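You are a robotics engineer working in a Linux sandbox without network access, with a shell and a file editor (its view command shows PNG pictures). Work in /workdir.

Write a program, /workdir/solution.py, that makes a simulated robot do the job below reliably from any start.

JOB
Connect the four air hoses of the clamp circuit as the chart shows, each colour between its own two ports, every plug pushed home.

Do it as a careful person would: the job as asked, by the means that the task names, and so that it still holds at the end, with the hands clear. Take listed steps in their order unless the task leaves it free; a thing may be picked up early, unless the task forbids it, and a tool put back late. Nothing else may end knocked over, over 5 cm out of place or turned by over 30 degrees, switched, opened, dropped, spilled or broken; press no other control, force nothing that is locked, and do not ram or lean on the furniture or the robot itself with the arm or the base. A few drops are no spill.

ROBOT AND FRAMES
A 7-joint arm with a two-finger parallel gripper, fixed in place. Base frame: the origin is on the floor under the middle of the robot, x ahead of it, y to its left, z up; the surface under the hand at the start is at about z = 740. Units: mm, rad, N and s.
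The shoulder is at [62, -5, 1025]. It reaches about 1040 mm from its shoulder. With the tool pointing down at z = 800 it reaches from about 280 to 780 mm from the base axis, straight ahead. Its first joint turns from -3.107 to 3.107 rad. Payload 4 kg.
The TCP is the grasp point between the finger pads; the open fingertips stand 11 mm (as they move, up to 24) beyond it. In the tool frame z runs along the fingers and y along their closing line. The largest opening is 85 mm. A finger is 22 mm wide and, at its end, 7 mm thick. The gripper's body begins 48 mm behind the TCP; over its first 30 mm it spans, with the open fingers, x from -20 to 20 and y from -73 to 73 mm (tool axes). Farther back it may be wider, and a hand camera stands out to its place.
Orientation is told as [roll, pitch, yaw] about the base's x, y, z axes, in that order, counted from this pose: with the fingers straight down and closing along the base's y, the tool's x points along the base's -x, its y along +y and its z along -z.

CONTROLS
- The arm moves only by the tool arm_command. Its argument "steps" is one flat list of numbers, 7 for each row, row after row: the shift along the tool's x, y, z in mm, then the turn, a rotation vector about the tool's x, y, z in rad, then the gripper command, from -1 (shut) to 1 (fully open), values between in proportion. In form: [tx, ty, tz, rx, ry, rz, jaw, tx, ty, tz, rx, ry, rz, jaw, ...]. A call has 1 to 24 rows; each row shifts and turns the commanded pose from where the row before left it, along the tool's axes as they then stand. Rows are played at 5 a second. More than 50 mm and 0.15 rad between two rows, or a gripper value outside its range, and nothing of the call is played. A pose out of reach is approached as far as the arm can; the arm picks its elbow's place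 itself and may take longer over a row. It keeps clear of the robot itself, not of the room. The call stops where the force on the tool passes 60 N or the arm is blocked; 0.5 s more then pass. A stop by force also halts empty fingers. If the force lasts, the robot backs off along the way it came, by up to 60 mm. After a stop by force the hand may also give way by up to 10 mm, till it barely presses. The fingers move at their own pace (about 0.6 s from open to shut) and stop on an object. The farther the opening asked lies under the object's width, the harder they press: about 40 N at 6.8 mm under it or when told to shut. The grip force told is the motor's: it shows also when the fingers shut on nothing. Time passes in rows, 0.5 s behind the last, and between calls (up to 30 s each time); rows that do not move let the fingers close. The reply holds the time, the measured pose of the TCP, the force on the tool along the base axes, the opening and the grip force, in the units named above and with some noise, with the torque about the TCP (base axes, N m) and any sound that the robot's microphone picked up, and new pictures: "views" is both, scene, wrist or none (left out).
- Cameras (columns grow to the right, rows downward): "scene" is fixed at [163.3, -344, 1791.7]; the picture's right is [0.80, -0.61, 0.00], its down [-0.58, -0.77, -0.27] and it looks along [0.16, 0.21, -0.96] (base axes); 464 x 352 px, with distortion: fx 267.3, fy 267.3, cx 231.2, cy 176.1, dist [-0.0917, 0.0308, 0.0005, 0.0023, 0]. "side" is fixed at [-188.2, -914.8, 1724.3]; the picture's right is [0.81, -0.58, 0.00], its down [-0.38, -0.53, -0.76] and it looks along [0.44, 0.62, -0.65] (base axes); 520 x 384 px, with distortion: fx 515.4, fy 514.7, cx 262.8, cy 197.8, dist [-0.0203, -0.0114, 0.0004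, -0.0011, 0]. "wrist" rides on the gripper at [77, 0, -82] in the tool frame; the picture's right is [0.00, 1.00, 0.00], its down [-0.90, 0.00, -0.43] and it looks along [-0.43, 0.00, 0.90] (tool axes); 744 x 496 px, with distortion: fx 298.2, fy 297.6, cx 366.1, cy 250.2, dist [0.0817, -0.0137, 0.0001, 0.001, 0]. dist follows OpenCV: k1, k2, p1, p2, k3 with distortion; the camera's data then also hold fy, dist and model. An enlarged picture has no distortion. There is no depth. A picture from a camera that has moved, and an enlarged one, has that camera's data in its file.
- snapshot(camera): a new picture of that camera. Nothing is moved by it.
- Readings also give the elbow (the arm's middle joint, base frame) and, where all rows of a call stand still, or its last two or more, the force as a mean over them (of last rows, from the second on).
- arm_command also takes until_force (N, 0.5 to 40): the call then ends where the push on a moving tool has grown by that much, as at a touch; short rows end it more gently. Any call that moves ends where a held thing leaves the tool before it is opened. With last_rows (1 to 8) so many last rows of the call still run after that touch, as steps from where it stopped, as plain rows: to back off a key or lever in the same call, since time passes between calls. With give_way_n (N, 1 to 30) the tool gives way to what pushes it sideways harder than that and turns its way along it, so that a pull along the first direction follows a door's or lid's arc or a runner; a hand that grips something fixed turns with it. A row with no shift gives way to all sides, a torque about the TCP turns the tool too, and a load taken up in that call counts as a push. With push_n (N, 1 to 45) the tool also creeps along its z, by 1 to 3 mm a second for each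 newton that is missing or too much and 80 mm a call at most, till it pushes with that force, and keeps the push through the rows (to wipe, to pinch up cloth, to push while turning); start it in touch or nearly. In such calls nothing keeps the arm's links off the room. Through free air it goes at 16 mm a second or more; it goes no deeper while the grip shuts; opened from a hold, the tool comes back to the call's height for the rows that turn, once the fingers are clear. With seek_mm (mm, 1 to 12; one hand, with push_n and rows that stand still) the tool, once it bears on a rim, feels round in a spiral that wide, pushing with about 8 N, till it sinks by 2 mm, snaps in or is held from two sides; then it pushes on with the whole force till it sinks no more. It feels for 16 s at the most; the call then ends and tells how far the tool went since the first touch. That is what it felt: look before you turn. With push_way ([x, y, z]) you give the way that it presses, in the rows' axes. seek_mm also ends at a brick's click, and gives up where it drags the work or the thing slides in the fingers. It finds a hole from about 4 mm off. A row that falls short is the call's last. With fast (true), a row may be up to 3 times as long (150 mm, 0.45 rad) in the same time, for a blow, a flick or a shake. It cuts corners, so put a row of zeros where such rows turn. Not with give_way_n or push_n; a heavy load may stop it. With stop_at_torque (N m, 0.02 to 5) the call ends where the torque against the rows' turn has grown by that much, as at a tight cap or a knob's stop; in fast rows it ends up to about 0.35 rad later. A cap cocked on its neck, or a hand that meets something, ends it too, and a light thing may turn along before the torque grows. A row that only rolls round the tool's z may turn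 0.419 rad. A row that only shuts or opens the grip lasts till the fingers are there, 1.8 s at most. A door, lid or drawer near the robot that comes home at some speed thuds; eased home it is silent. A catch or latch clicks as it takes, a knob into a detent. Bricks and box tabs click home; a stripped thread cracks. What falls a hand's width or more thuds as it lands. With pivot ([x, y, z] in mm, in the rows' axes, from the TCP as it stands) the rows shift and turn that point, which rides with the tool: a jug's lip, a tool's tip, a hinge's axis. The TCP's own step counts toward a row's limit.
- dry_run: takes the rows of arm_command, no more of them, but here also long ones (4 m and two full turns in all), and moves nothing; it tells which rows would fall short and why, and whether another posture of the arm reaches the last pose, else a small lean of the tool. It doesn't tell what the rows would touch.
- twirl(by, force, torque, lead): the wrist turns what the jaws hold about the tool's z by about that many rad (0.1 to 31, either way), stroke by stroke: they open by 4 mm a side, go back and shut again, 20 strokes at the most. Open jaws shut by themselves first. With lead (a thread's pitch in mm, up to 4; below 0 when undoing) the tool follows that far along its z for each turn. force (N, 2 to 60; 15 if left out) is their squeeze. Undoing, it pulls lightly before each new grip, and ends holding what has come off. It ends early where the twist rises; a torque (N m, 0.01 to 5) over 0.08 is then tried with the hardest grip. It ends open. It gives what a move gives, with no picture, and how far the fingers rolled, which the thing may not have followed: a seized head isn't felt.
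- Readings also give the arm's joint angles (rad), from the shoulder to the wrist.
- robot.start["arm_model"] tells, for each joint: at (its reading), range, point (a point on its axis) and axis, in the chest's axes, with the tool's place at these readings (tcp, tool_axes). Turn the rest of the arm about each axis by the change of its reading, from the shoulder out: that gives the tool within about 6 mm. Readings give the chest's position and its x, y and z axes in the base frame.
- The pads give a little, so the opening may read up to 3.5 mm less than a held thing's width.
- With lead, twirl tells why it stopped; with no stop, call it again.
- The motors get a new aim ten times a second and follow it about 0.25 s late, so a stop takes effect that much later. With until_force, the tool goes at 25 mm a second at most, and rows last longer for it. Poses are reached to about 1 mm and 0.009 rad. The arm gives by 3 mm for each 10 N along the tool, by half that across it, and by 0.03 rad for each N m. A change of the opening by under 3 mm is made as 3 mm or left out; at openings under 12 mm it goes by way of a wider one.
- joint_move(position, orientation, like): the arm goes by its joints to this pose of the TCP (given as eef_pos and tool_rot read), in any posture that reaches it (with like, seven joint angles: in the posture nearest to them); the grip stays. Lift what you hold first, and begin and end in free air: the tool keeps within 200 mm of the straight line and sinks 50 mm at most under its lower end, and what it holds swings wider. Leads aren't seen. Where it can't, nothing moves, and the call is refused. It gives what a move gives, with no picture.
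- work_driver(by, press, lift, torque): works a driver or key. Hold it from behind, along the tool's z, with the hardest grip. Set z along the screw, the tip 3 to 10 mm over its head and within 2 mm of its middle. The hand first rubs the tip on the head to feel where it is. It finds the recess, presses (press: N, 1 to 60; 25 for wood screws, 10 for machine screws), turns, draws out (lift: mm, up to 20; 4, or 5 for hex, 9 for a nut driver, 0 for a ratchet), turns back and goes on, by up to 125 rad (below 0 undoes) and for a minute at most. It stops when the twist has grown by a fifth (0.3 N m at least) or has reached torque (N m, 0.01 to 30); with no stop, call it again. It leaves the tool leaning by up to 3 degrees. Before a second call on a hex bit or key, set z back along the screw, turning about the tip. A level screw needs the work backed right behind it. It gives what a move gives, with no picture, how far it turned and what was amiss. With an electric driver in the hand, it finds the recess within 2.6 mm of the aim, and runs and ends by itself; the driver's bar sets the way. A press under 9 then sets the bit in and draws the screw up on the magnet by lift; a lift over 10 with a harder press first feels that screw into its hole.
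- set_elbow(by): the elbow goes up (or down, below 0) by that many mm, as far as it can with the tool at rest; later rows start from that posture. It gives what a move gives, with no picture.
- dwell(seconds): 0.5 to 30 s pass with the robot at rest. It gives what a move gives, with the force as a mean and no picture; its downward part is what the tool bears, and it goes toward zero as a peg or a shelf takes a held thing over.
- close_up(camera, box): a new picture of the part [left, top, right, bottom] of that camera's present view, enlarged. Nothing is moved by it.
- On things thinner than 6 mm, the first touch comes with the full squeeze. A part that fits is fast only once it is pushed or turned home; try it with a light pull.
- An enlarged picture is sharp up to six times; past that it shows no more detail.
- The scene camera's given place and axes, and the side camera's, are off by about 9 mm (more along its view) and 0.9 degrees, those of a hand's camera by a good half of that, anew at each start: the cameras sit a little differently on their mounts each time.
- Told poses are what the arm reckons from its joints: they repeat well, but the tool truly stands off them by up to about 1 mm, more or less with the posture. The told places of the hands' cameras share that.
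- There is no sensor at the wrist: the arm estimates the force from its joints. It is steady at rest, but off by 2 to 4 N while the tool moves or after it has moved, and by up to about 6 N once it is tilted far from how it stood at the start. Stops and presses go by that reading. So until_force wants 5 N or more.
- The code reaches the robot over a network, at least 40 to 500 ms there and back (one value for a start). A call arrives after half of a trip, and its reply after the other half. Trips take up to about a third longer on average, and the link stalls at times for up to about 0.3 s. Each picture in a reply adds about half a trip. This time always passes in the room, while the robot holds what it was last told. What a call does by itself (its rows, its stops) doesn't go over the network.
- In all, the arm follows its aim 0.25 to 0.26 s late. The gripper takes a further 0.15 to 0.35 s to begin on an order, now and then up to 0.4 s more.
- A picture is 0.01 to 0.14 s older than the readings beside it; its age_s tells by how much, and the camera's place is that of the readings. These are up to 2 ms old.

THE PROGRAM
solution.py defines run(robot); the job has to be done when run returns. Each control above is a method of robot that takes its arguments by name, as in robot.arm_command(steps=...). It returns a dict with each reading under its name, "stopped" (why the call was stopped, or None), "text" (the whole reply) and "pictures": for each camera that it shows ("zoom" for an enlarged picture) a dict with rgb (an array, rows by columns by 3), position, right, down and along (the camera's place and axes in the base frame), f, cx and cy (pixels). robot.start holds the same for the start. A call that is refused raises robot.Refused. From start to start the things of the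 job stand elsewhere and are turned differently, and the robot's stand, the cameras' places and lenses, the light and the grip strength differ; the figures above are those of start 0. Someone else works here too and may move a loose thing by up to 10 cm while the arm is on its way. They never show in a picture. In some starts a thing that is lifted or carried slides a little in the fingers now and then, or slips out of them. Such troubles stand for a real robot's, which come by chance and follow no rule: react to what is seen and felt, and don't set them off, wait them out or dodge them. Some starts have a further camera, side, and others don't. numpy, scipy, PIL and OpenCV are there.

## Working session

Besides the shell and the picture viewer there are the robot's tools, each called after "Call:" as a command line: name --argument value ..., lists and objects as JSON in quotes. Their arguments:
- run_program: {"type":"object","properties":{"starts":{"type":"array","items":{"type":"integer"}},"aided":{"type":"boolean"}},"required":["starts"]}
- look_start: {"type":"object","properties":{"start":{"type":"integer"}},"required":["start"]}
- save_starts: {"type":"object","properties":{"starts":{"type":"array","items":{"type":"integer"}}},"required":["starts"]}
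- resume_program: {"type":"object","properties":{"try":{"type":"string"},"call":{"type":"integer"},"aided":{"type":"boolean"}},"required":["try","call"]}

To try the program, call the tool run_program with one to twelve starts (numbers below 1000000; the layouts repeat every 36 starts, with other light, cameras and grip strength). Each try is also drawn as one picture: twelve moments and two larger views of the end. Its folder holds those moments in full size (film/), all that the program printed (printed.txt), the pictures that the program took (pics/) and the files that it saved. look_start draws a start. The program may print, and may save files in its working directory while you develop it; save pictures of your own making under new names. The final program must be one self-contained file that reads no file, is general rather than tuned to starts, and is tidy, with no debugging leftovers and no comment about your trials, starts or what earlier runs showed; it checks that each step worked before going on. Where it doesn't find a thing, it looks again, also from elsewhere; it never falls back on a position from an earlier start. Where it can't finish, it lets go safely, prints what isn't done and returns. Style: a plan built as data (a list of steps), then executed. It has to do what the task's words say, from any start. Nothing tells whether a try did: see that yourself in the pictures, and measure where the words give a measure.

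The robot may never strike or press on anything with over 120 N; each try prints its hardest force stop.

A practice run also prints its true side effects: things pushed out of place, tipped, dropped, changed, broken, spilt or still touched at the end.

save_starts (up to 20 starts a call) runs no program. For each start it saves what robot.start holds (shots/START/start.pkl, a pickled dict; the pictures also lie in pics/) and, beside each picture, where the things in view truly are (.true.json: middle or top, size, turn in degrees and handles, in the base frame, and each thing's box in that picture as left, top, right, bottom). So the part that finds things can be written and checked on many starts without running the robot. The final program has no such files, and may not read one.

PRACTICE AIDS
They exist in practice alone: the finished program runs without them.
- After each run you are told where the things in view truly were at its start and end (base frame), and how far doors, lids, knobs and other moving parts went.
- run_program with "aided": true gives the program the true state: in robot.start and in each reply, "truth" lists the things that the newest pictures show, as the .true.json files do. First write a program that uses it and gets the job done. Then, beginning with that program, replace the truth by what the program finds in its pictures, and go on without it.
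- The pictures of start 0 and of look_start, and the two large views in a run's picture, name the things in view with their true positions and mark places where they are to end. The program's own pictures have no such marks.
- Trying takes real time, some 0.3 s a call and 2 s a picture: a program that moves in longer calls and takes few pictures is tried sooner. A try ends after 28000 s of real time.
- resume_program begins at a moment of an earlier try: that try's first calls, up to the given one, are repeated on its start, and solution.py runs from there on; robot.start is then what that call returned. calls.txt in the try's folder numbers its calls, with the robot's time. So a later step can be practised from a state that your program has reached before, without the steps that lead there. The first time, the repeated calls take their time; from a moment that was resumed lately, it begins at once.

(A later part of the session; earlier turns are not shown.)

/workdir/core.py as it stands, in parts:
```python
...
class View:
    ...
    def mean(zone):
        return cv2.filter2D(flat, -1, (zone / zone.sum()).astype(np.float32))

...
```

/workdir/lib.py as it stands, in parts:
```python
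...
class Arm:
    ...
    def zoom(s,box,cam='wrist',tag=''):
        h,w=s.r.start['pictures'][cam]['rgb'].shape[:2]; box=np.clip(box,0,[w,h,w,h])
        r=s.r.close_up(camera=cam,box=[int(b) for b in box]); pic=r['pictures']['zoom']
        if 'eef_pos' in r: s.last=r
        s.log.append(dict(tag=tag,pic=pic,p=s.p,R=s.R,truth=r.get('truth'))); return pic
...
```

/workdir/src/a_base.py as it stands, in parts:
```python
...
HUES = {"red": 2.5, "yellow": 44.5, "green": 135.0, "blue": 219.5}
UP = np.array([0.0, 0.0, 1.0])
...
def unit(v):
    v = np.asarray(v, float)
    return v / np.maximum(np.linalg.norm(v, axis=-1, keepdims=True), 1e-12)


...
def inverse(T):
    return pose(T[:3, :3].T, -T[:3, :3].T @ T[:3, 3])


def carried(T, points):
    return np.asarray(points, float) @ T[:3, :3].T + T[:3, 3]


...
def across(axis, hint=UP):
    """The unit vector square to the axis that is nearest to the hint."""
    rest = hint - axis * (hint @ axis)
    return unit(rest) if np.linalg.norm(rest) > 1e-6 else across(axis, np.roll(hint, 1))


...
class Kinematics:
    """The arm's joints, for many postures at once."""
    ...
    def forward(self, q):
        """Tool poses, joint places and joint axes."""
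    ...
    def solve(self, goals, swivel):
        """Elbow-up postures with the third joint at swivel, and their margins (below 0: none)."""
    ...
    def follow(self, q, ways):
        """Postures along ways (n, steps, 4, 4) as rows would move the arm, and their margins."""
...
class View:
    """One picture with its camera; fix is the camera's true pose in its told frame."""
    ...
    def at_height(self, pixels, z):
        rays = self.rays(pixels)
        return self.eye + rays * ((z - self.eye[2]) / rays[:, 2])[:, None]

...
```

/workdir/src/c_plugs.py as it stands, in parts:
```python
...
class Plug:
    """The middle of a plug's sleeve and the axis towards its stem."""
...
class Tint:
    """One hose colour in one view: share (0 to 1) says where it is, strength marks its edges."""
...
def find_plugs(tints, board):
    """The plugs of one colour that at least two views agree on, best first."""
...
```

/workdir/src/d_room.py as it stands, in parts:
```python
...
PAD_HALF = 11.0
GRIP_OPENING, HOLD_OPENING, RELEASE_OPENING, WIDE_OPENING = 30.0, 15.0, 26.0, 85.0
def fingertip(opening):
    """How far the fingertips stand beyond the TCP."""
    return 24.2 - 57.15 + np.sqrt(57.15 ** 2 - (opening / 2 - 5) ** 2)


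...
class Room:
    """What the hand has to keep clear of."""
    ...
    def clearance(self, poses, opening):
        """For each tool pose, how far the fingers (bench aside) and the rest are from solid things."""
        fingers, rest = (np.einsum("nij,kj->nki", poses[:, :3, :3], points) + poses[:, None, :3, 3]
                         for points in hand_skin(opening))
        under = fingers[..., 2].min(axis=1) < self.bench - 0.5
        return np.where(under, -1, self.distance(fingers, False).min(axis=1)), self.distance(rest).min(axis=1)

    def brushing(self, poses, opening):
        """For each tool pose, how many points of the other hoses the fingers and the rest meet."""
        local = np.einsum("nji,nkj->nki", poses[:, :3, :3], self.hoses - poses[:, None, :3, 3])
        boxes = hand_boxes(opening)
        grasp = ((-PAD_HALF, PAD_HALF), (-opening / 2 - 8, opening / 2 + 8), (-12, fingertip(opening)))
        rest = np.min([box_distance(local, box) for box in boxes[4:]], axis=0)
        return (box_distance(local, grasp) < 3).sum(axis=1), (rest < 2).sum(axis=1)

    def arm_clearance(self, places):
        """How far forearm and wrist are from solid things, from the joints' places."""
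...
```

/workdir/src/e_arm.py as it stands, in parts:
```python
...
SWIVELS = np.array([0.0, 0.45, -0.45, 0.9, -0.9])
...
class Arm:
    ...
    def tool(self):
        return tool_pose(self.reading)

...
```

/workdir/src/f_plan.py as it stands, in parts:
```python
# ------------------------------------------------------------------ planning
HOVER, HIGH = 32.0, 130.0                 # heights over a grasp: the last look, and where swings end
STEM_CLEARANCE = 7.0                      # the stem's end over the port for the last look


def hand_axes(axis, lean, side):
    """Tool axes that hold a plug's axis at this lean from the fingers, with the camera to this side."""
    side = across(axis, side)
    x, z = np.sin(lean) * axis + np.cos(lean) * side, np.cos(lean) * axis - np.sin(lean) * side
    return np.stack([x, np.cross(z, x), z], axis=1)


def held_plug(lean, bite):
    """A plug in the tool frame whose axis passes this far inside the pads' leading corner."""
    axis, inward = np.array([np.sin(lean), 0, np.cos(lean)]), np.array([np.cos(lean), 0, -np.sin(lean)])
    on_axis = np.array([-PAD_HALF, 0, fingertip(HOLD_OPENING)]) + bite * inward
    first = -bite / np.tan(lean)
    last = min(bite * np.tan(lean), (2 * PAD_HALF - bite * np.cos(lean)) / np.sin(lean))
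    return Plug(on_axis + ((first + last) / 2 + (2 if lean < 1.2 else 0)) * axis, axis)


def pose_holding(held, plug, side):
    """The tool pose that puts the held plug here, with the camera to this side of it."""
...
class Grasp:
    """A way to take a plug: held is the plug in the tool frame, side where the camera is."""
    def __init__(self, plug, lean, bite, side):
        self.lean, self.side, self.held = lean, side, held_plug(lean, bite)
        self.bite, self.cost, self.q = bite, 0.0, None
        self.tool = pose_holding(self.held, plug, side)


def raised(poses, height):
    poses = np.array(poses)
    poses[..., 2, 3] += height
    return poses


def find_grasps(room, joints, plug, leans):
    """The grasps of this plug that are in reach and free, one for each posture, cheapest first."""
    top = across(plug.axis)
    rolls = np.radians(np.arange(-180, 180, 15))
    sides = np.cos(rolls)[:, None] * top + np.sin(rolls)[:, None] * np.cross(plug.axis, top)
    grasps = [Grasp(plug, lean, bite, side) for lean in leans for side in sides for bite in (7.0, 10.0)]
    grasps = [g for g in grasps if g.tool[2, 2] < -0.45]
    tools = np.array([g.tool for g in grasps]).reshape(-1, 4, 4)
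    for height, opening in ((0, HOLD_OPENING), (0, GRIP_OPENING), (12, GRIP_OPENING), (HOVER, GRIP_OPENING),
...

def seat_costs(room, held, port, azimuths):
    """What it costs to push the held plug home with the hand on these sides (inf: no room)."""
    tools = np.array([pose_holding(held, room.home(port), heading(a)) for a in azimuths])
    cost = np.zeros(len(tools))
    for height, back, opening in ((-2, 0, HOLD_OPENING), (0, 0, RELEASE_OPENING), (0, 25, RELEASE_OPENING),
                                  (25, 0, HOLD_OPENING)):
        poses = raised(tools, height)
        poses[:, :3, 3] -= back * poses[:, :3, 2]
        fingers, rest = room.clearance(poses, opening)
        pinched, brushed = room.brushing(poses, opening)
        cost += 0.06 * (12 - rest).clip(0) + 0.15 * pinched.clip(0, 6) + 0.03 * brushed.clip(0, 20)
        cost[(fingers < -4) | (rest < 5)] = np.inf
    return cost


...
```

View /workdir/v/a.png

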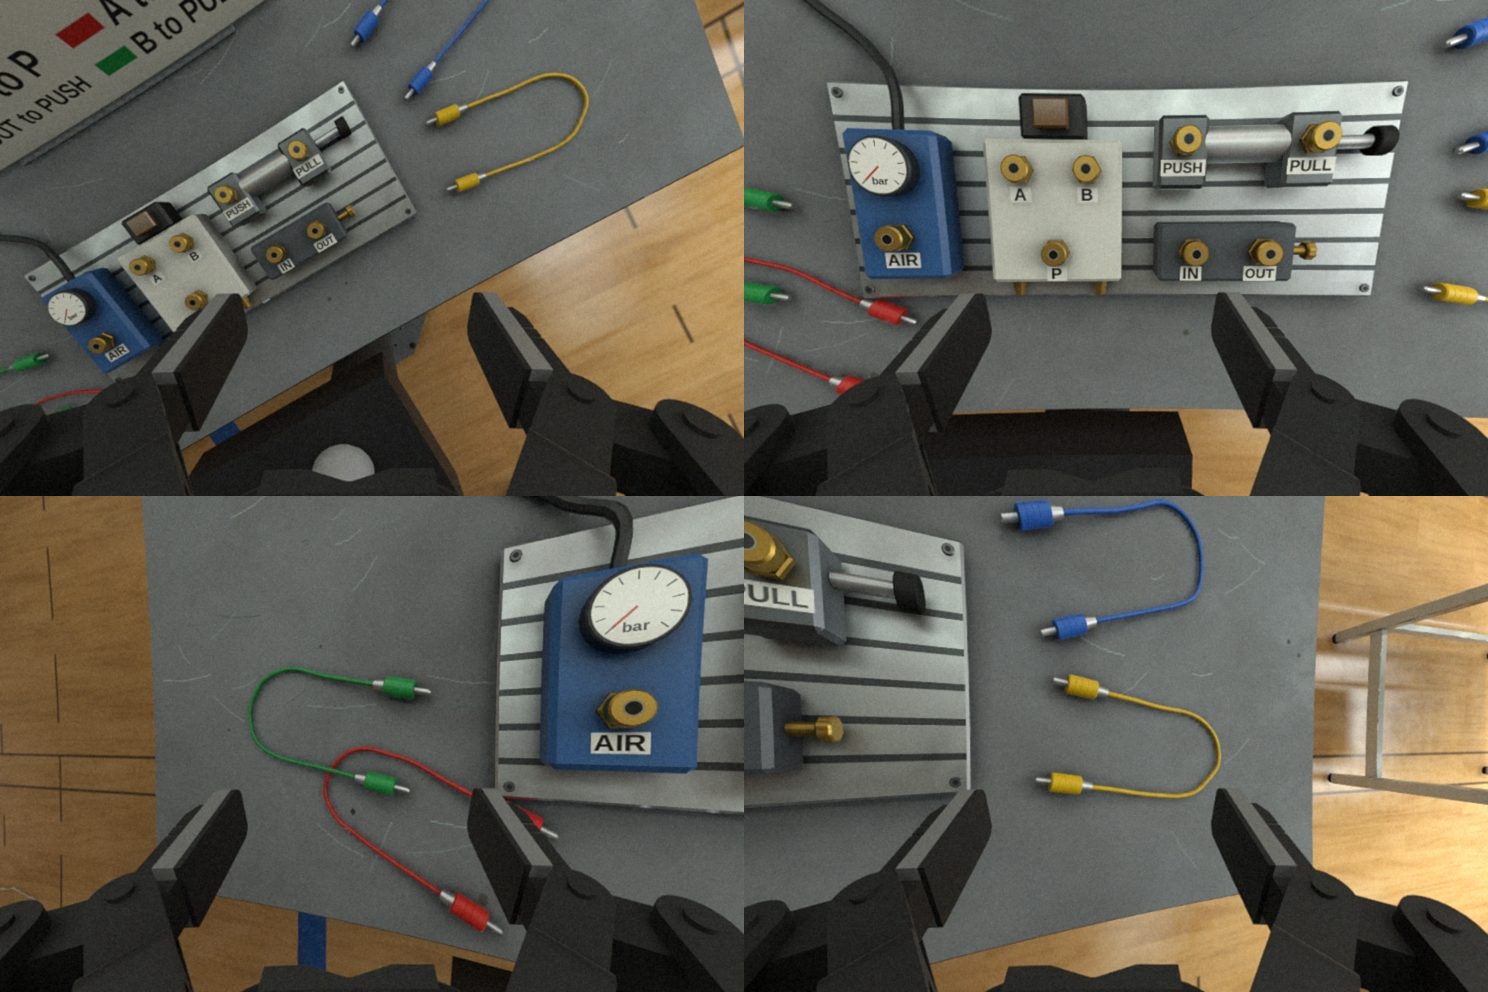

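```bash
cd /workdir; python3 -c "
import pickle,glob,json,cv2
s=pickle.load(open('shots/0/start.pkl','rb'))
print(s['arm_model'])
for f in sorted(glob.glob('runs/00[6-9]*/pics/*zoom.json'))[::6]:
    j=json.load(open(f)); print(f,cv2.imread(f[:-4]+'png').shape,j.get('f'),j.get('cx'),j.get('cy'))
l=pickle.load(open('runs/009_start0/log.pkl','rb'))
print([k for k in l[3]]); print(l[3].get('text'))
"; cat runs/008_start0/printed.txt | cut -c1-200 | head -50; cat shots/3/pics/000_scene.true.json | head -c 900
```

```text
{'at': [0.31137, 0.44576, -0.37786, 1.30394, 0.16109, 1.42209, 2.46196], 'range': [[-3.05433, 3.05433], [-2.19911, 2.19911], [-3.05433, 3.05433], [0.03491, 2.53073], [-3.05433, 3.05433], [-2.04204, 2.04204], [-3.05433, 3.05433]], 'point': [[60.0, 0.0, -128.4], [61.6, -5.1, 0.0], [149.9, 16.6, 189.8], [232.5, 49.4, 380.7], [389.0, 183.9, 350.7], [470.3, 249.8, 334.9], [470.1, 250.0, 167.5]], 'axis': [[0.0, 0.0, 1.0], [-0.3063, 0.9519, 0.0], [-0.4104, -0.1321, -0.9023], [-0.6016, 0.7828, 0.1591], [-0.7693, -0.6214, 0.1487], [-0.6283, 0.778, 0.0004], [0.0006, 0.0, 1.0]], 'slides': [False, False, False, False, False, False, False], 'tcp': [470.0, 250.0, 25.4], 'tool_axes': [[-1.0, 0.0003, 0.0006], [0.0003, 1.0, 0.0], [-0.0006, 0.0, -1.0]]}
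runs/006_start0/pics/009_zoom.json (385, 520, 3) 1979.8 412.9 307.3
runs/008_start0/pics/046_zoom.json (500, 744, 3) 1159.1 372.5 39.5
runs/009_start0/pics/016_zoom.json (385, 520, 3) 1411.2 42.0 117.6
runs/009_start0/pics/040_zoom.json (385, 520, 3) 1407.9 42.2 -52.7
['tag', 'pic', 'p', 'R', 'truth']
None
['stopped', 'text', 'time_s', 'eef_pos', 'tool_rot', 'contact_force', 'moment', 'grip_width', 'gripper_force', 'joint angles', 'elbow', "joints allow a turn about the tool's z of", 'chest position', '
[446.1 -92.  824.4]
14 p [446.6, -92.2, 838.8] F [0.8, 2.4, 0.2] w 14.8 40.0 q [-1.12, 0.76, -0.66, 1.95, -0.25, 0.7, -1.15] None []
11 p [446.2, -92.0, 835.3] F [0.7, 2.3, -1.0] w 14.8 39.5 q [-1.11, 0.76, -0.65, 1.94, -0.25, 0.7, -1.16] None []
    {'centre': [522.0, -9.0, 848.0], 'corners': [[530.0, 85.0, 767.0], [452.0, -76.0, 846.0], [452.0, -76.0, 846.0], [561.0, 5.0, 835.0]], 'top_z': 897.0}
    {'centre': [452.0, -76.0, 821.0], 'yaw': -111.0, 'tilt': 1, 'foot_top_z': [797.0, 846.0]}
    {'centre': [528.0, 106.0, 754.0], 'yaw': -110.0, 'tilt': 59, 'foot_top_z': [734.0, 775.0]}
9 p [445.7, -92.3, 834.3] F [0.3, 2.5, 3.9] w 14.8 39.3 q [-1.12, 0.78, -0.65, 1.95, -0.25, 0.7, -1.15] None []
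7 p [445.9, -91.6, 832.7] F [-0.1, 3.2, 5.9] w 14.8 39.7 q [-1.12, 0.77, -0.65, 1.95, -0.25, 0.69, -1.15] None []
5 p [446.0, -91.7, 830.3] F [0.0, 4.0, 9.1] w 14.8 39.6 q [-1.12, 0.78, -0.65, 1.95, -0.25, 0.69, -1.15] None []
3 p [445.7, -92.1, 829.3] F [-1.2, 3.8, 14.2] w 14.8 40.2 q [-1.12, 0.78, -0.65, 1.95, -0.25, 0.68, -1.14] None []
    {'centre': [522.0, -10.0, 846.0], 'corners': [[530.0, 85.0, 767.0], [452.0, -76.0, 840.0], [452.0, -76.0, 840.0], [561.0, 7.0, 830.0]], 'top_z': 894.0}
    {'centre': [452.0, -76.0, 815.0], 'yaw': -111.0, 'tilt': 0, 'foot_top_z': [791.0, 840.0]}
    {'centre': [528.0, 106.0, 754.0], 'yaw': -110.0, 'tilt': 59, 'foot_top_z': [734.0, 775.0]}
1.5 p [446.0, -91.7, 828.6] F [-3.1, 2.3, 21.0] w 14.8 39.7 q [-1.11, 0.78, -0.65, 1.95, -0.25, 0.69, -1.15] None []
0 p [446.0, -91.6, 826.7] F [-4.8, 4.0, 26.9] w 14.8 39.7 q [-1.11, 0.79, -0.65, 1.95, -0.25, 0.68, -1.14] None []
-1.5 p [446.0, -91.5, 823.4] F [-5.7, 4.1, 29.5] w 14.8 39.9 q [-1.12, 0.8, -0.66, 1.95, -0.22, 0.67, -1.16] None ['heard: snap']
-3 p [445.8, -91.6, 823.3] F [-6.2, 6.0, 34.3] w 14.8 39.7 q [-1.12, 0.8, -0.66, 1.96, -0.23, 0.66, -1.16] None []
    {'centre': [523.0, -10.0, 842.0], 'corners': [[531.0, 86.0, 766.0], [452.0, -76.0, 834.0], [452.0, -76.0, 834.0], [562.0, 10.0, 824.0]], 'top_z': 889.0}
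    {'centre': [452.0, -76.0, 810.0], 'yaw': -111.0, 'tilt': 0, 'foot_top_z': [785.0, 834.0]}
    {'centre': [529.0, 107.0, 754.0], 'yaw': -112.0, 'tilt': 60, 'foot_top_z': [734.0, 774.0]}
-4.5 p [445.8, -91.6, 823.2] F [-7.1, 6.1, 41.4] w 14.8 39.9 q [-1.12, 0.8, -0.66, 1.96, -0.23, 0.66, -1.16] None []
time_s: 61.7
eef_pos: [445.8, -91.6, 823.2]
tool_rot: [-0.005, -0.616, 1.206]
contact_force: [-7.1, 6.1, 41.4]
moment: [0.35, -0.1, -0.21]
grip_width: 14.8
gripper_force: 39.9
joint angles: [-1.124, 0.805, -0.665, 1.955, -0.227, 0.66, -1.155]
elbow: [184.1, -274.0, 1319.0]
joints allow a turn about the tool's z of: [2.618, -5.585]
chest position: [-0.7, 0.1, 1024.8]
chest axes: [[1.0, 0.0, 0.0008], [0.0, 1.0, -0.0002], [-0.0008, 0.0002, 1.0]]
    {'centre': [523.0, -10.0, 842.0], 'corners': [[531.0, 86.0, 766.0], [452.0, -76.0, 834.0], [452.0, -76.0, 834.0], [562.0, 10.0, 824.0]], 'top_z': 889.0}
    {'centre': [452.0, -76.0, 810.0], 'yaw': -111.0, 'tilt': 0, 'foot_top_z': [785.0, 834.0]}
    {'centre': [529.0, 107.0, 754.0], 'yaw': -112.0, 'tilt': 60, 'foot_top_z': [734.0, 774.0]}
back p [446.0, -91.6, 823.2] F [-6.6, 5.7, 37.6] w 14.8 39.9 q [-1.12, 0.8, -0.66, 1.95, -0.22, 0.66, -1.16] None []
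open p [446.8, -92.3, 823.0] F [-0.4, 0.6, 1.6] w 34.4 0.2 q [-1.12, 0.8, -0.66, 1.95, -0.23, 0.66, -1.16] None []
    {'centre': [523.0, -10.0, 842.0], 'corners': [[531.0, 86.0, 766.0], [452.0, -76.0, 834.0], [452.0, -76.0, 834.0], [562.0, 10.0, 824.0]], 'top_z': 889.0}
    {'centre': [452.0, -76.0, 810.0], 'yaw': -111.0, 'tilt': 0, 'foot_top_z': [785.0, 834.0]}
    {'centre': [529.0, 107.0, 754.0], 'yaw': -112.0, 'tilt': 60, 'foot_top_z': [734.0, 774.0]}
{"time_s": 0.0, "things": [{"name": "blue air hose", "centre": [542.0, -474.0, 743.0], "corners": [[528.0, -390.0, 747.0], [494.0, -499.0, 742.0], [558.0, -527.0, 742.0], [607.0, -419.0, 747.0]], "top_z": 747.0, "box": [318, 229, 388, 261]}, {"name": "blue hose plug", "centre": [537.0, -367.0, 747.0], "size": [15.0, 15.0, 49.0], "yaw": 75.0, "tilt": 90, "foot_top_z": [740.0, 755.0], "box": [307, 225, 321, 235]}, {"name": "blue hose plug", "centre": [615.0, -396.0, 747.0], "size": [15.0, 15.0, 49.0], "yaw": 67.0, "tilt": 90, "foot_top_z": [740.0, 755.0], "box": [342, 221, 357, 232]}, {"name": "red air hose", "centre": [333.0, 203.0, 743.0], "corners": [[328.0, 260.0, 742.0], [266.0, 150.0, 747.0], [344.0, 119.0, 747.0], [376.0, 236.0, 742.0]], "top_z": 747.0, "box": [97, 183, 129, 193]}, {"name": "red hose plug", "centre": [257.0, 128.0, 747.0], "size": [15.0, 15.0, 49.0], "yaw": 75.0, "t
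```

```bash
cd /workdir; python3 - <<'EOF'
import re
p='src/f_plan.py'; s=open(p).read()
old=s[s.index('def find_grasps('):s.index('def seat_costs(')]
new='''def backed(tools, distance):
    """Tool poses drawn back upwards in the plane between the fingers."""
    tools = np.array(tools)
    closing = tools[..., :3, 1]
    tools[..., :3, 3] += distance * unit(UP - closing * closing[..., 2:])
    return tools


def workable_grasps(room, joints, grasps):
    """Those of the grasps that are free and in reach, one for each posture, cheapest first."""
    grasps = [g for g in grasps if g.tool[2, 2] < -0.45 and abs(g.tool[2, 1]) < 0.7]
    tools = np.array([g.tool for g in grasps]).reshape(-1, 4, 4)
    for back, opening in ((0, GRIP_OPENING), (0, HOLD_OPENING), (14, GRIP_OPENING), (HOVER, GRIP_OPENING),
                          (65, GRIP_OPENING)):
        if not grasps:
            return []
        fingers, rest = room.clearance(backed(tools, back), opening)
        pinched, brushed = room.brushing(backed(tools, back), opening)
        for g, *values in zip(grasps, fingers, rest, pinched, brushed):
            g.cost += (0.1 * max(0, 5 - values[0]) + 0.04 * max(0, 12 - values[1])
                       + 0.15 * min(values[2], 6) + 0.02 * min(values[3], 20))
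        free = (fingers > 0.5) & (rest > 4)
        grasps, tools = [g for g, ok in zip(grasps, free) if ok], tools[free]
    found = []
    ways = raised(np.repeat(backed(tools, HOVER)[:, None], 4, axis=1), np.linspace(0, HIGH, 4))
    for swivel in SWIVELS if grasps else []:
        low, margin = joints.solve(tools, swivel)
        trail, on_the_way = joints.follow(low, ways)
        margin = np.minimum(margin, on_the_way)
        free = (margin > 0.08) & (room.arm_clearance(joints.forward(low)[1]) > 8)
        for i in np.nonzero(free)[0]:
            g = copy.copy(grasps[i])
            g.q, g.q_high = low[i], trail[i, -1]
            g.cost += 0.3 * abs(swivel) + 3 * max(0, 0.3 - margin[i])
            found.append(g)
    return sorted(found, key=lambda g: g.cost)


def find_grasps(room, joints, plug, leans):
    top = across(plug.axis)
    rolls = np.radians(np.arange(-180, 180, 15))
    sides = np.cos(rolls)[:, None] * top + np.sin(rolls)[:, None] * np.cross(plug.axis, top)
    return workable_grasps(room, joints, [Grasp(plug, lean, bite, side)
                                          for lean in leans for side in sides for bite in (7.0, 10.0)])


'''
s=s.replace(old,new)
s=s.replace('''        self.lean, self.side, self.held = lean, side, held_plug(lean, bite)
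        self.bite, self.cost, self.q = bite, 0.0, None
        self.tool = pose_holding(self.held, plug, side)
''','''        self.plug, self.side, self.held = plug, side, held_plug(lean, bite)
        self.tool = pose_holding(self.held, plug, side)
        self.cost = 0.05 * (10 - bite) + LEAN_COSTS[lean] + 0.5 * abs(self.tool[2, 1])
        self.q = self.q_high = None
''')
s=s.replace('''HOVER, HIGH = 32.0, 130.0                 # heights over a grasp: the last look, and where swings end
STEM_CLEARANCE = 7.0                      # the stem's end over the port for the last look
''','''HOVER, HIGH = 32.0, 110.0                 # the last look before a grasp; the way down to it
LEAN_COSTS = {35: 0.0, 45: 0.1, 55: 0.6, 70: 0.2, 90: 0.0, 110: 0.2}   # degrees between fingers and plug
SEATING_LEANS = (35, 45, 55)
AZIMUTHS = np.radians(np.arange(-180, 180, 15))
OVER_PORT = 45.0                          # a carried plug arrives this far over its home
''')
old=s[s.index('def hand_axes('):s.index('def held_plug(')]
s=s.replace(old,'')
s=s.replace('''    """A plug in the tool frame whose axis passes this far inside the pads' leading corner."""
    axis, inward = np.array([np.sin(lean), 0, np.cos(lean)]), np.array([np.cos(lean), 0, -np.sin(lean)])
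    on_axis = np.array([-PAD_HALF, 0, fingertip(HOLD_OPENING)]) + bite * inward
    first = -bite / np.tan(lean)
    last = min(bite * np.tan(lean), (2 * PAD_HALF - bite * np.cos(lean)) / np.sin(lean))
    return Plug(on_axis + ((first + last) / 2 + (2 if lean < 1.2 else 0)) * axis, axis)
''','''    """A plug in the tool frame whose axis passes this far inside the pads' leading corner."""
    sin, cos = np.sin(np.radians(lean)), np.cos(np.radians(lean))
    axis, inward = np.array([sin, 0, cos]), np.array([cos, 0, -sin])
    on_axis = np.array([-np.copysign(PAD_HALF, cos), 0, fingertip(HOLD_OPENING)]) + bite * inward
    on_pads = bite * abs(cos) / -sin, min(bite * sin / abs(cos), (2 * PAD_HALF - bite * abs(cos)) / sin)
    return Plug(on_axis + (np.sign(cos) * np.mean(on_pads) + 2 * (lean in SEATING_LEANS)) * axis, axis)
''')
open(p,'w').write(s)
EOF
cat > build.sh <<'EOF'
#!/bin/bash
# build.sh [dev]
cd /workdir
cat src/a_base.py src/b_board.py src/c_plugs.py src/d_room.py src/e_arm.py src/f_plan.py src/g_job.py > core.py
cp core.py solution.py
if [ -n "$1" ]; then cat src/$1.py >> solution.py; fi
python3 -c "import solution"
EOF
chmod +x build.sh; touch src/g_job.py; ./build.sh
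cat > t9.py <<'EOF'
import pickle,time,numpy as np
from core import *
np.set_printoptions(precision=1,suppress=True,linewidth=170)
for l in LEAN_COSTS: print(l,held_plug(l,7).middle,held_plug(l,10).middle)
for s in (1,4,6,12,14,16,18,19):
    d=pickle.load(open(f'runs/010_start{s}/survey.pkl','rb')); fix,board,ports=d['res']
    st=pickle.load(open(f'shots/{s}/start.pkl','rb')); K=Kinematics(st)
    room=Room(board,ports,np.array(st['chest position']))
    t=d['truth']; t=t['things'] if isinstance(t,dict) else t
    views=[View(p,fix) for p in d['raw'][1:]]
    allp={}
    for col in HUES:
        side=1 if col in('red','green') else -1
        vs=[v for v in views if abs(carried(inverse(board),v.at_height([[366,200]],740)[0])[1]-(290 if side>0 else -390))<60]
        if len(vs)<2: continue
        allp[col]=[Plug(np.r_[p.middle[:2],board[2,3]+7.5],np.r_[p.axis[:2],0]) for p in find_plugs([Tint(v,col,board) for v in vs],board)]
    print(s,board[:3,3],np.degrees(np.arctan2(board[1,0],board[0,0])).round())
    for col,pl in allp.items():
        o=''
        for p in pl:
            room.loose=[x for v in allp.values() for x in v if x is not p]
            t0=time.time(); g=find_grasps(room,K,p,SEATING_LEANS)
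            o+=f"{carried(inverse(board),p.middle)[:2].round()} n={len(g)} "+(f"c={g[0].cost:.2f} a={np.degrees(np.arcsin(g[0].held.axis[0])):.0f}" if g else '')+f" {time.time()-t0:.1f}s | "
        print('  ',col[0],o)
EOF
python3 t9.py
```

```text
35 [-5.6  0.  19.7] [-3.7  0.  17.1]
45 [-4.6  0.  20.6] [-2.5  0.  18.5]
55 [-3.3  0.  21. ] [-0.6  0.  19.2]
70 [-0.8  0.  20.4] [-0.   0.  17.5]
90 [ 0.   0.  17.1] [ 0.   0.  14.1]
110 [ 0.8  0.  20.4] [ 0.   0.  17.5]
1 [ 380.  -379.9  740.4] -45.0
   r [-53. 261.] n=14 c=0.15 a=35 0.2s | [ 27. 286.] n=13 c=0.15 a=35 0.1s | 
   y [-106. -351.] n=13 c=0.15 a=35 0.1s | [ -36. -397.] n=9 c=0.64 a=45 0.1s | 
   g [139. 219.] n=15 c=0.15 a=35 0.1s | 
   b 
4 [ 379.6 -380.2  740.8] -45.0
   r [-49. 220.] n=13 c=0.15 a=35 0.2s | [-131.  216.] n=11 c=0.17 a=35 0.2s | 
   y [ -15. -362.] n=0  0.1s | [ -96. -337.] n=7 c=0.73 a=45 0.2s | 
   g 
   b [  85. -363.] n=0  0.2s | [ 162. -399.] n=0  0.2s | 
6 [388.1  -0.3 740.5] 0.0
   r [-140.  199.] n=10 c=0.29 a=35 0.2s | 
   y [  37. -367.] n=7 c=0.62 a=45 0.1s | [ -46. -352.] n=10 c=0.40 a=45 0.2s | 
   g [-43. 271.] n=9 c=0.40 a=45 0.2s | [ 39. 254.] n=10 c=0.44 a=45 0.1s | 
   b [  86. -357.] n=0  0.1s | [ 166. -330.] n=0  0.2s | 
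12 [387.9  -0.7 741.5] -0.0
   r [-138.  219.] n=8 c=0.29 a=35 0.2s | [-54. 203.] n=10 c=0.29 a=35 0.1s | 
   y [ -68. -322.] n=6 c=0.93 a=45 0.2s | [  17. -309.] n=7 c=0.85 a=55 0.1s | 
   g [135. 230.] n=0  0.2s | 
   b [ -27. -311.] n=8 c=0.50 a=45 0.1s | [  55. -330.] n=0  0.1s | 
14 [488.  -99.7 740.7] -0.0
   r [-73. 262.] n=9 c=0.24 a=35 0.2s | [ 10. 254.] n=11 c=0.25 a=45 0.2s | 
   y [-129. -353.] n=0  0.2s | [ -54. -317.] n=0  0.2s | 
   g [ 64. 242.] n=9 c=0.47 a=45 0.1s | [146. 235.] n=14 c=0.15 a=35 0.1s | 
   b [ 108. -309.] n=0  0.1s | 
16 [387.9 -50.  740.4] -0.0
   y [ -52. -308.] n=11 c=0.27 a=45 0.1s | [-132. -289.] n=11 c=0.25 a=35 0.2s | 
   b [  95. -336.] n=0  0.2s | [ 166. -291.] n=0  0.2s | 
18 [437.3 -50.1 740.6] -0.0
   r [ 41. 281.] n=13 c=0.22 a=35 0.3s | [-41. 279.] n=10 c=0.19 a=35 0.2s | 
   y [ -12. -351.] n=0  0.2s | [  58. -304.] n=0  0.2s | 
   g [132. 250.] n=4 c=0.95 a=55 0.2s | 
   b [ 128. -354.] n=0  0.2s | 
19 [438.2 -99.7 740. ] 0.0
   r [-52. 227.] n=9 c=0.29 a=35 0.2s | [ 29. 206.] n=12 c=0.25 a=35 0.2s | 
   y [  25. -324.] n=3 c=1.32 a=55 0.2s | [ 107. -343.] n=0  0.2s | 
   g [ 55. 273.] n=13 c=0.15 a=35 0.2s | [137. 272.] n=14 c=0.15 a=35 0.2s | 
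   b 
```

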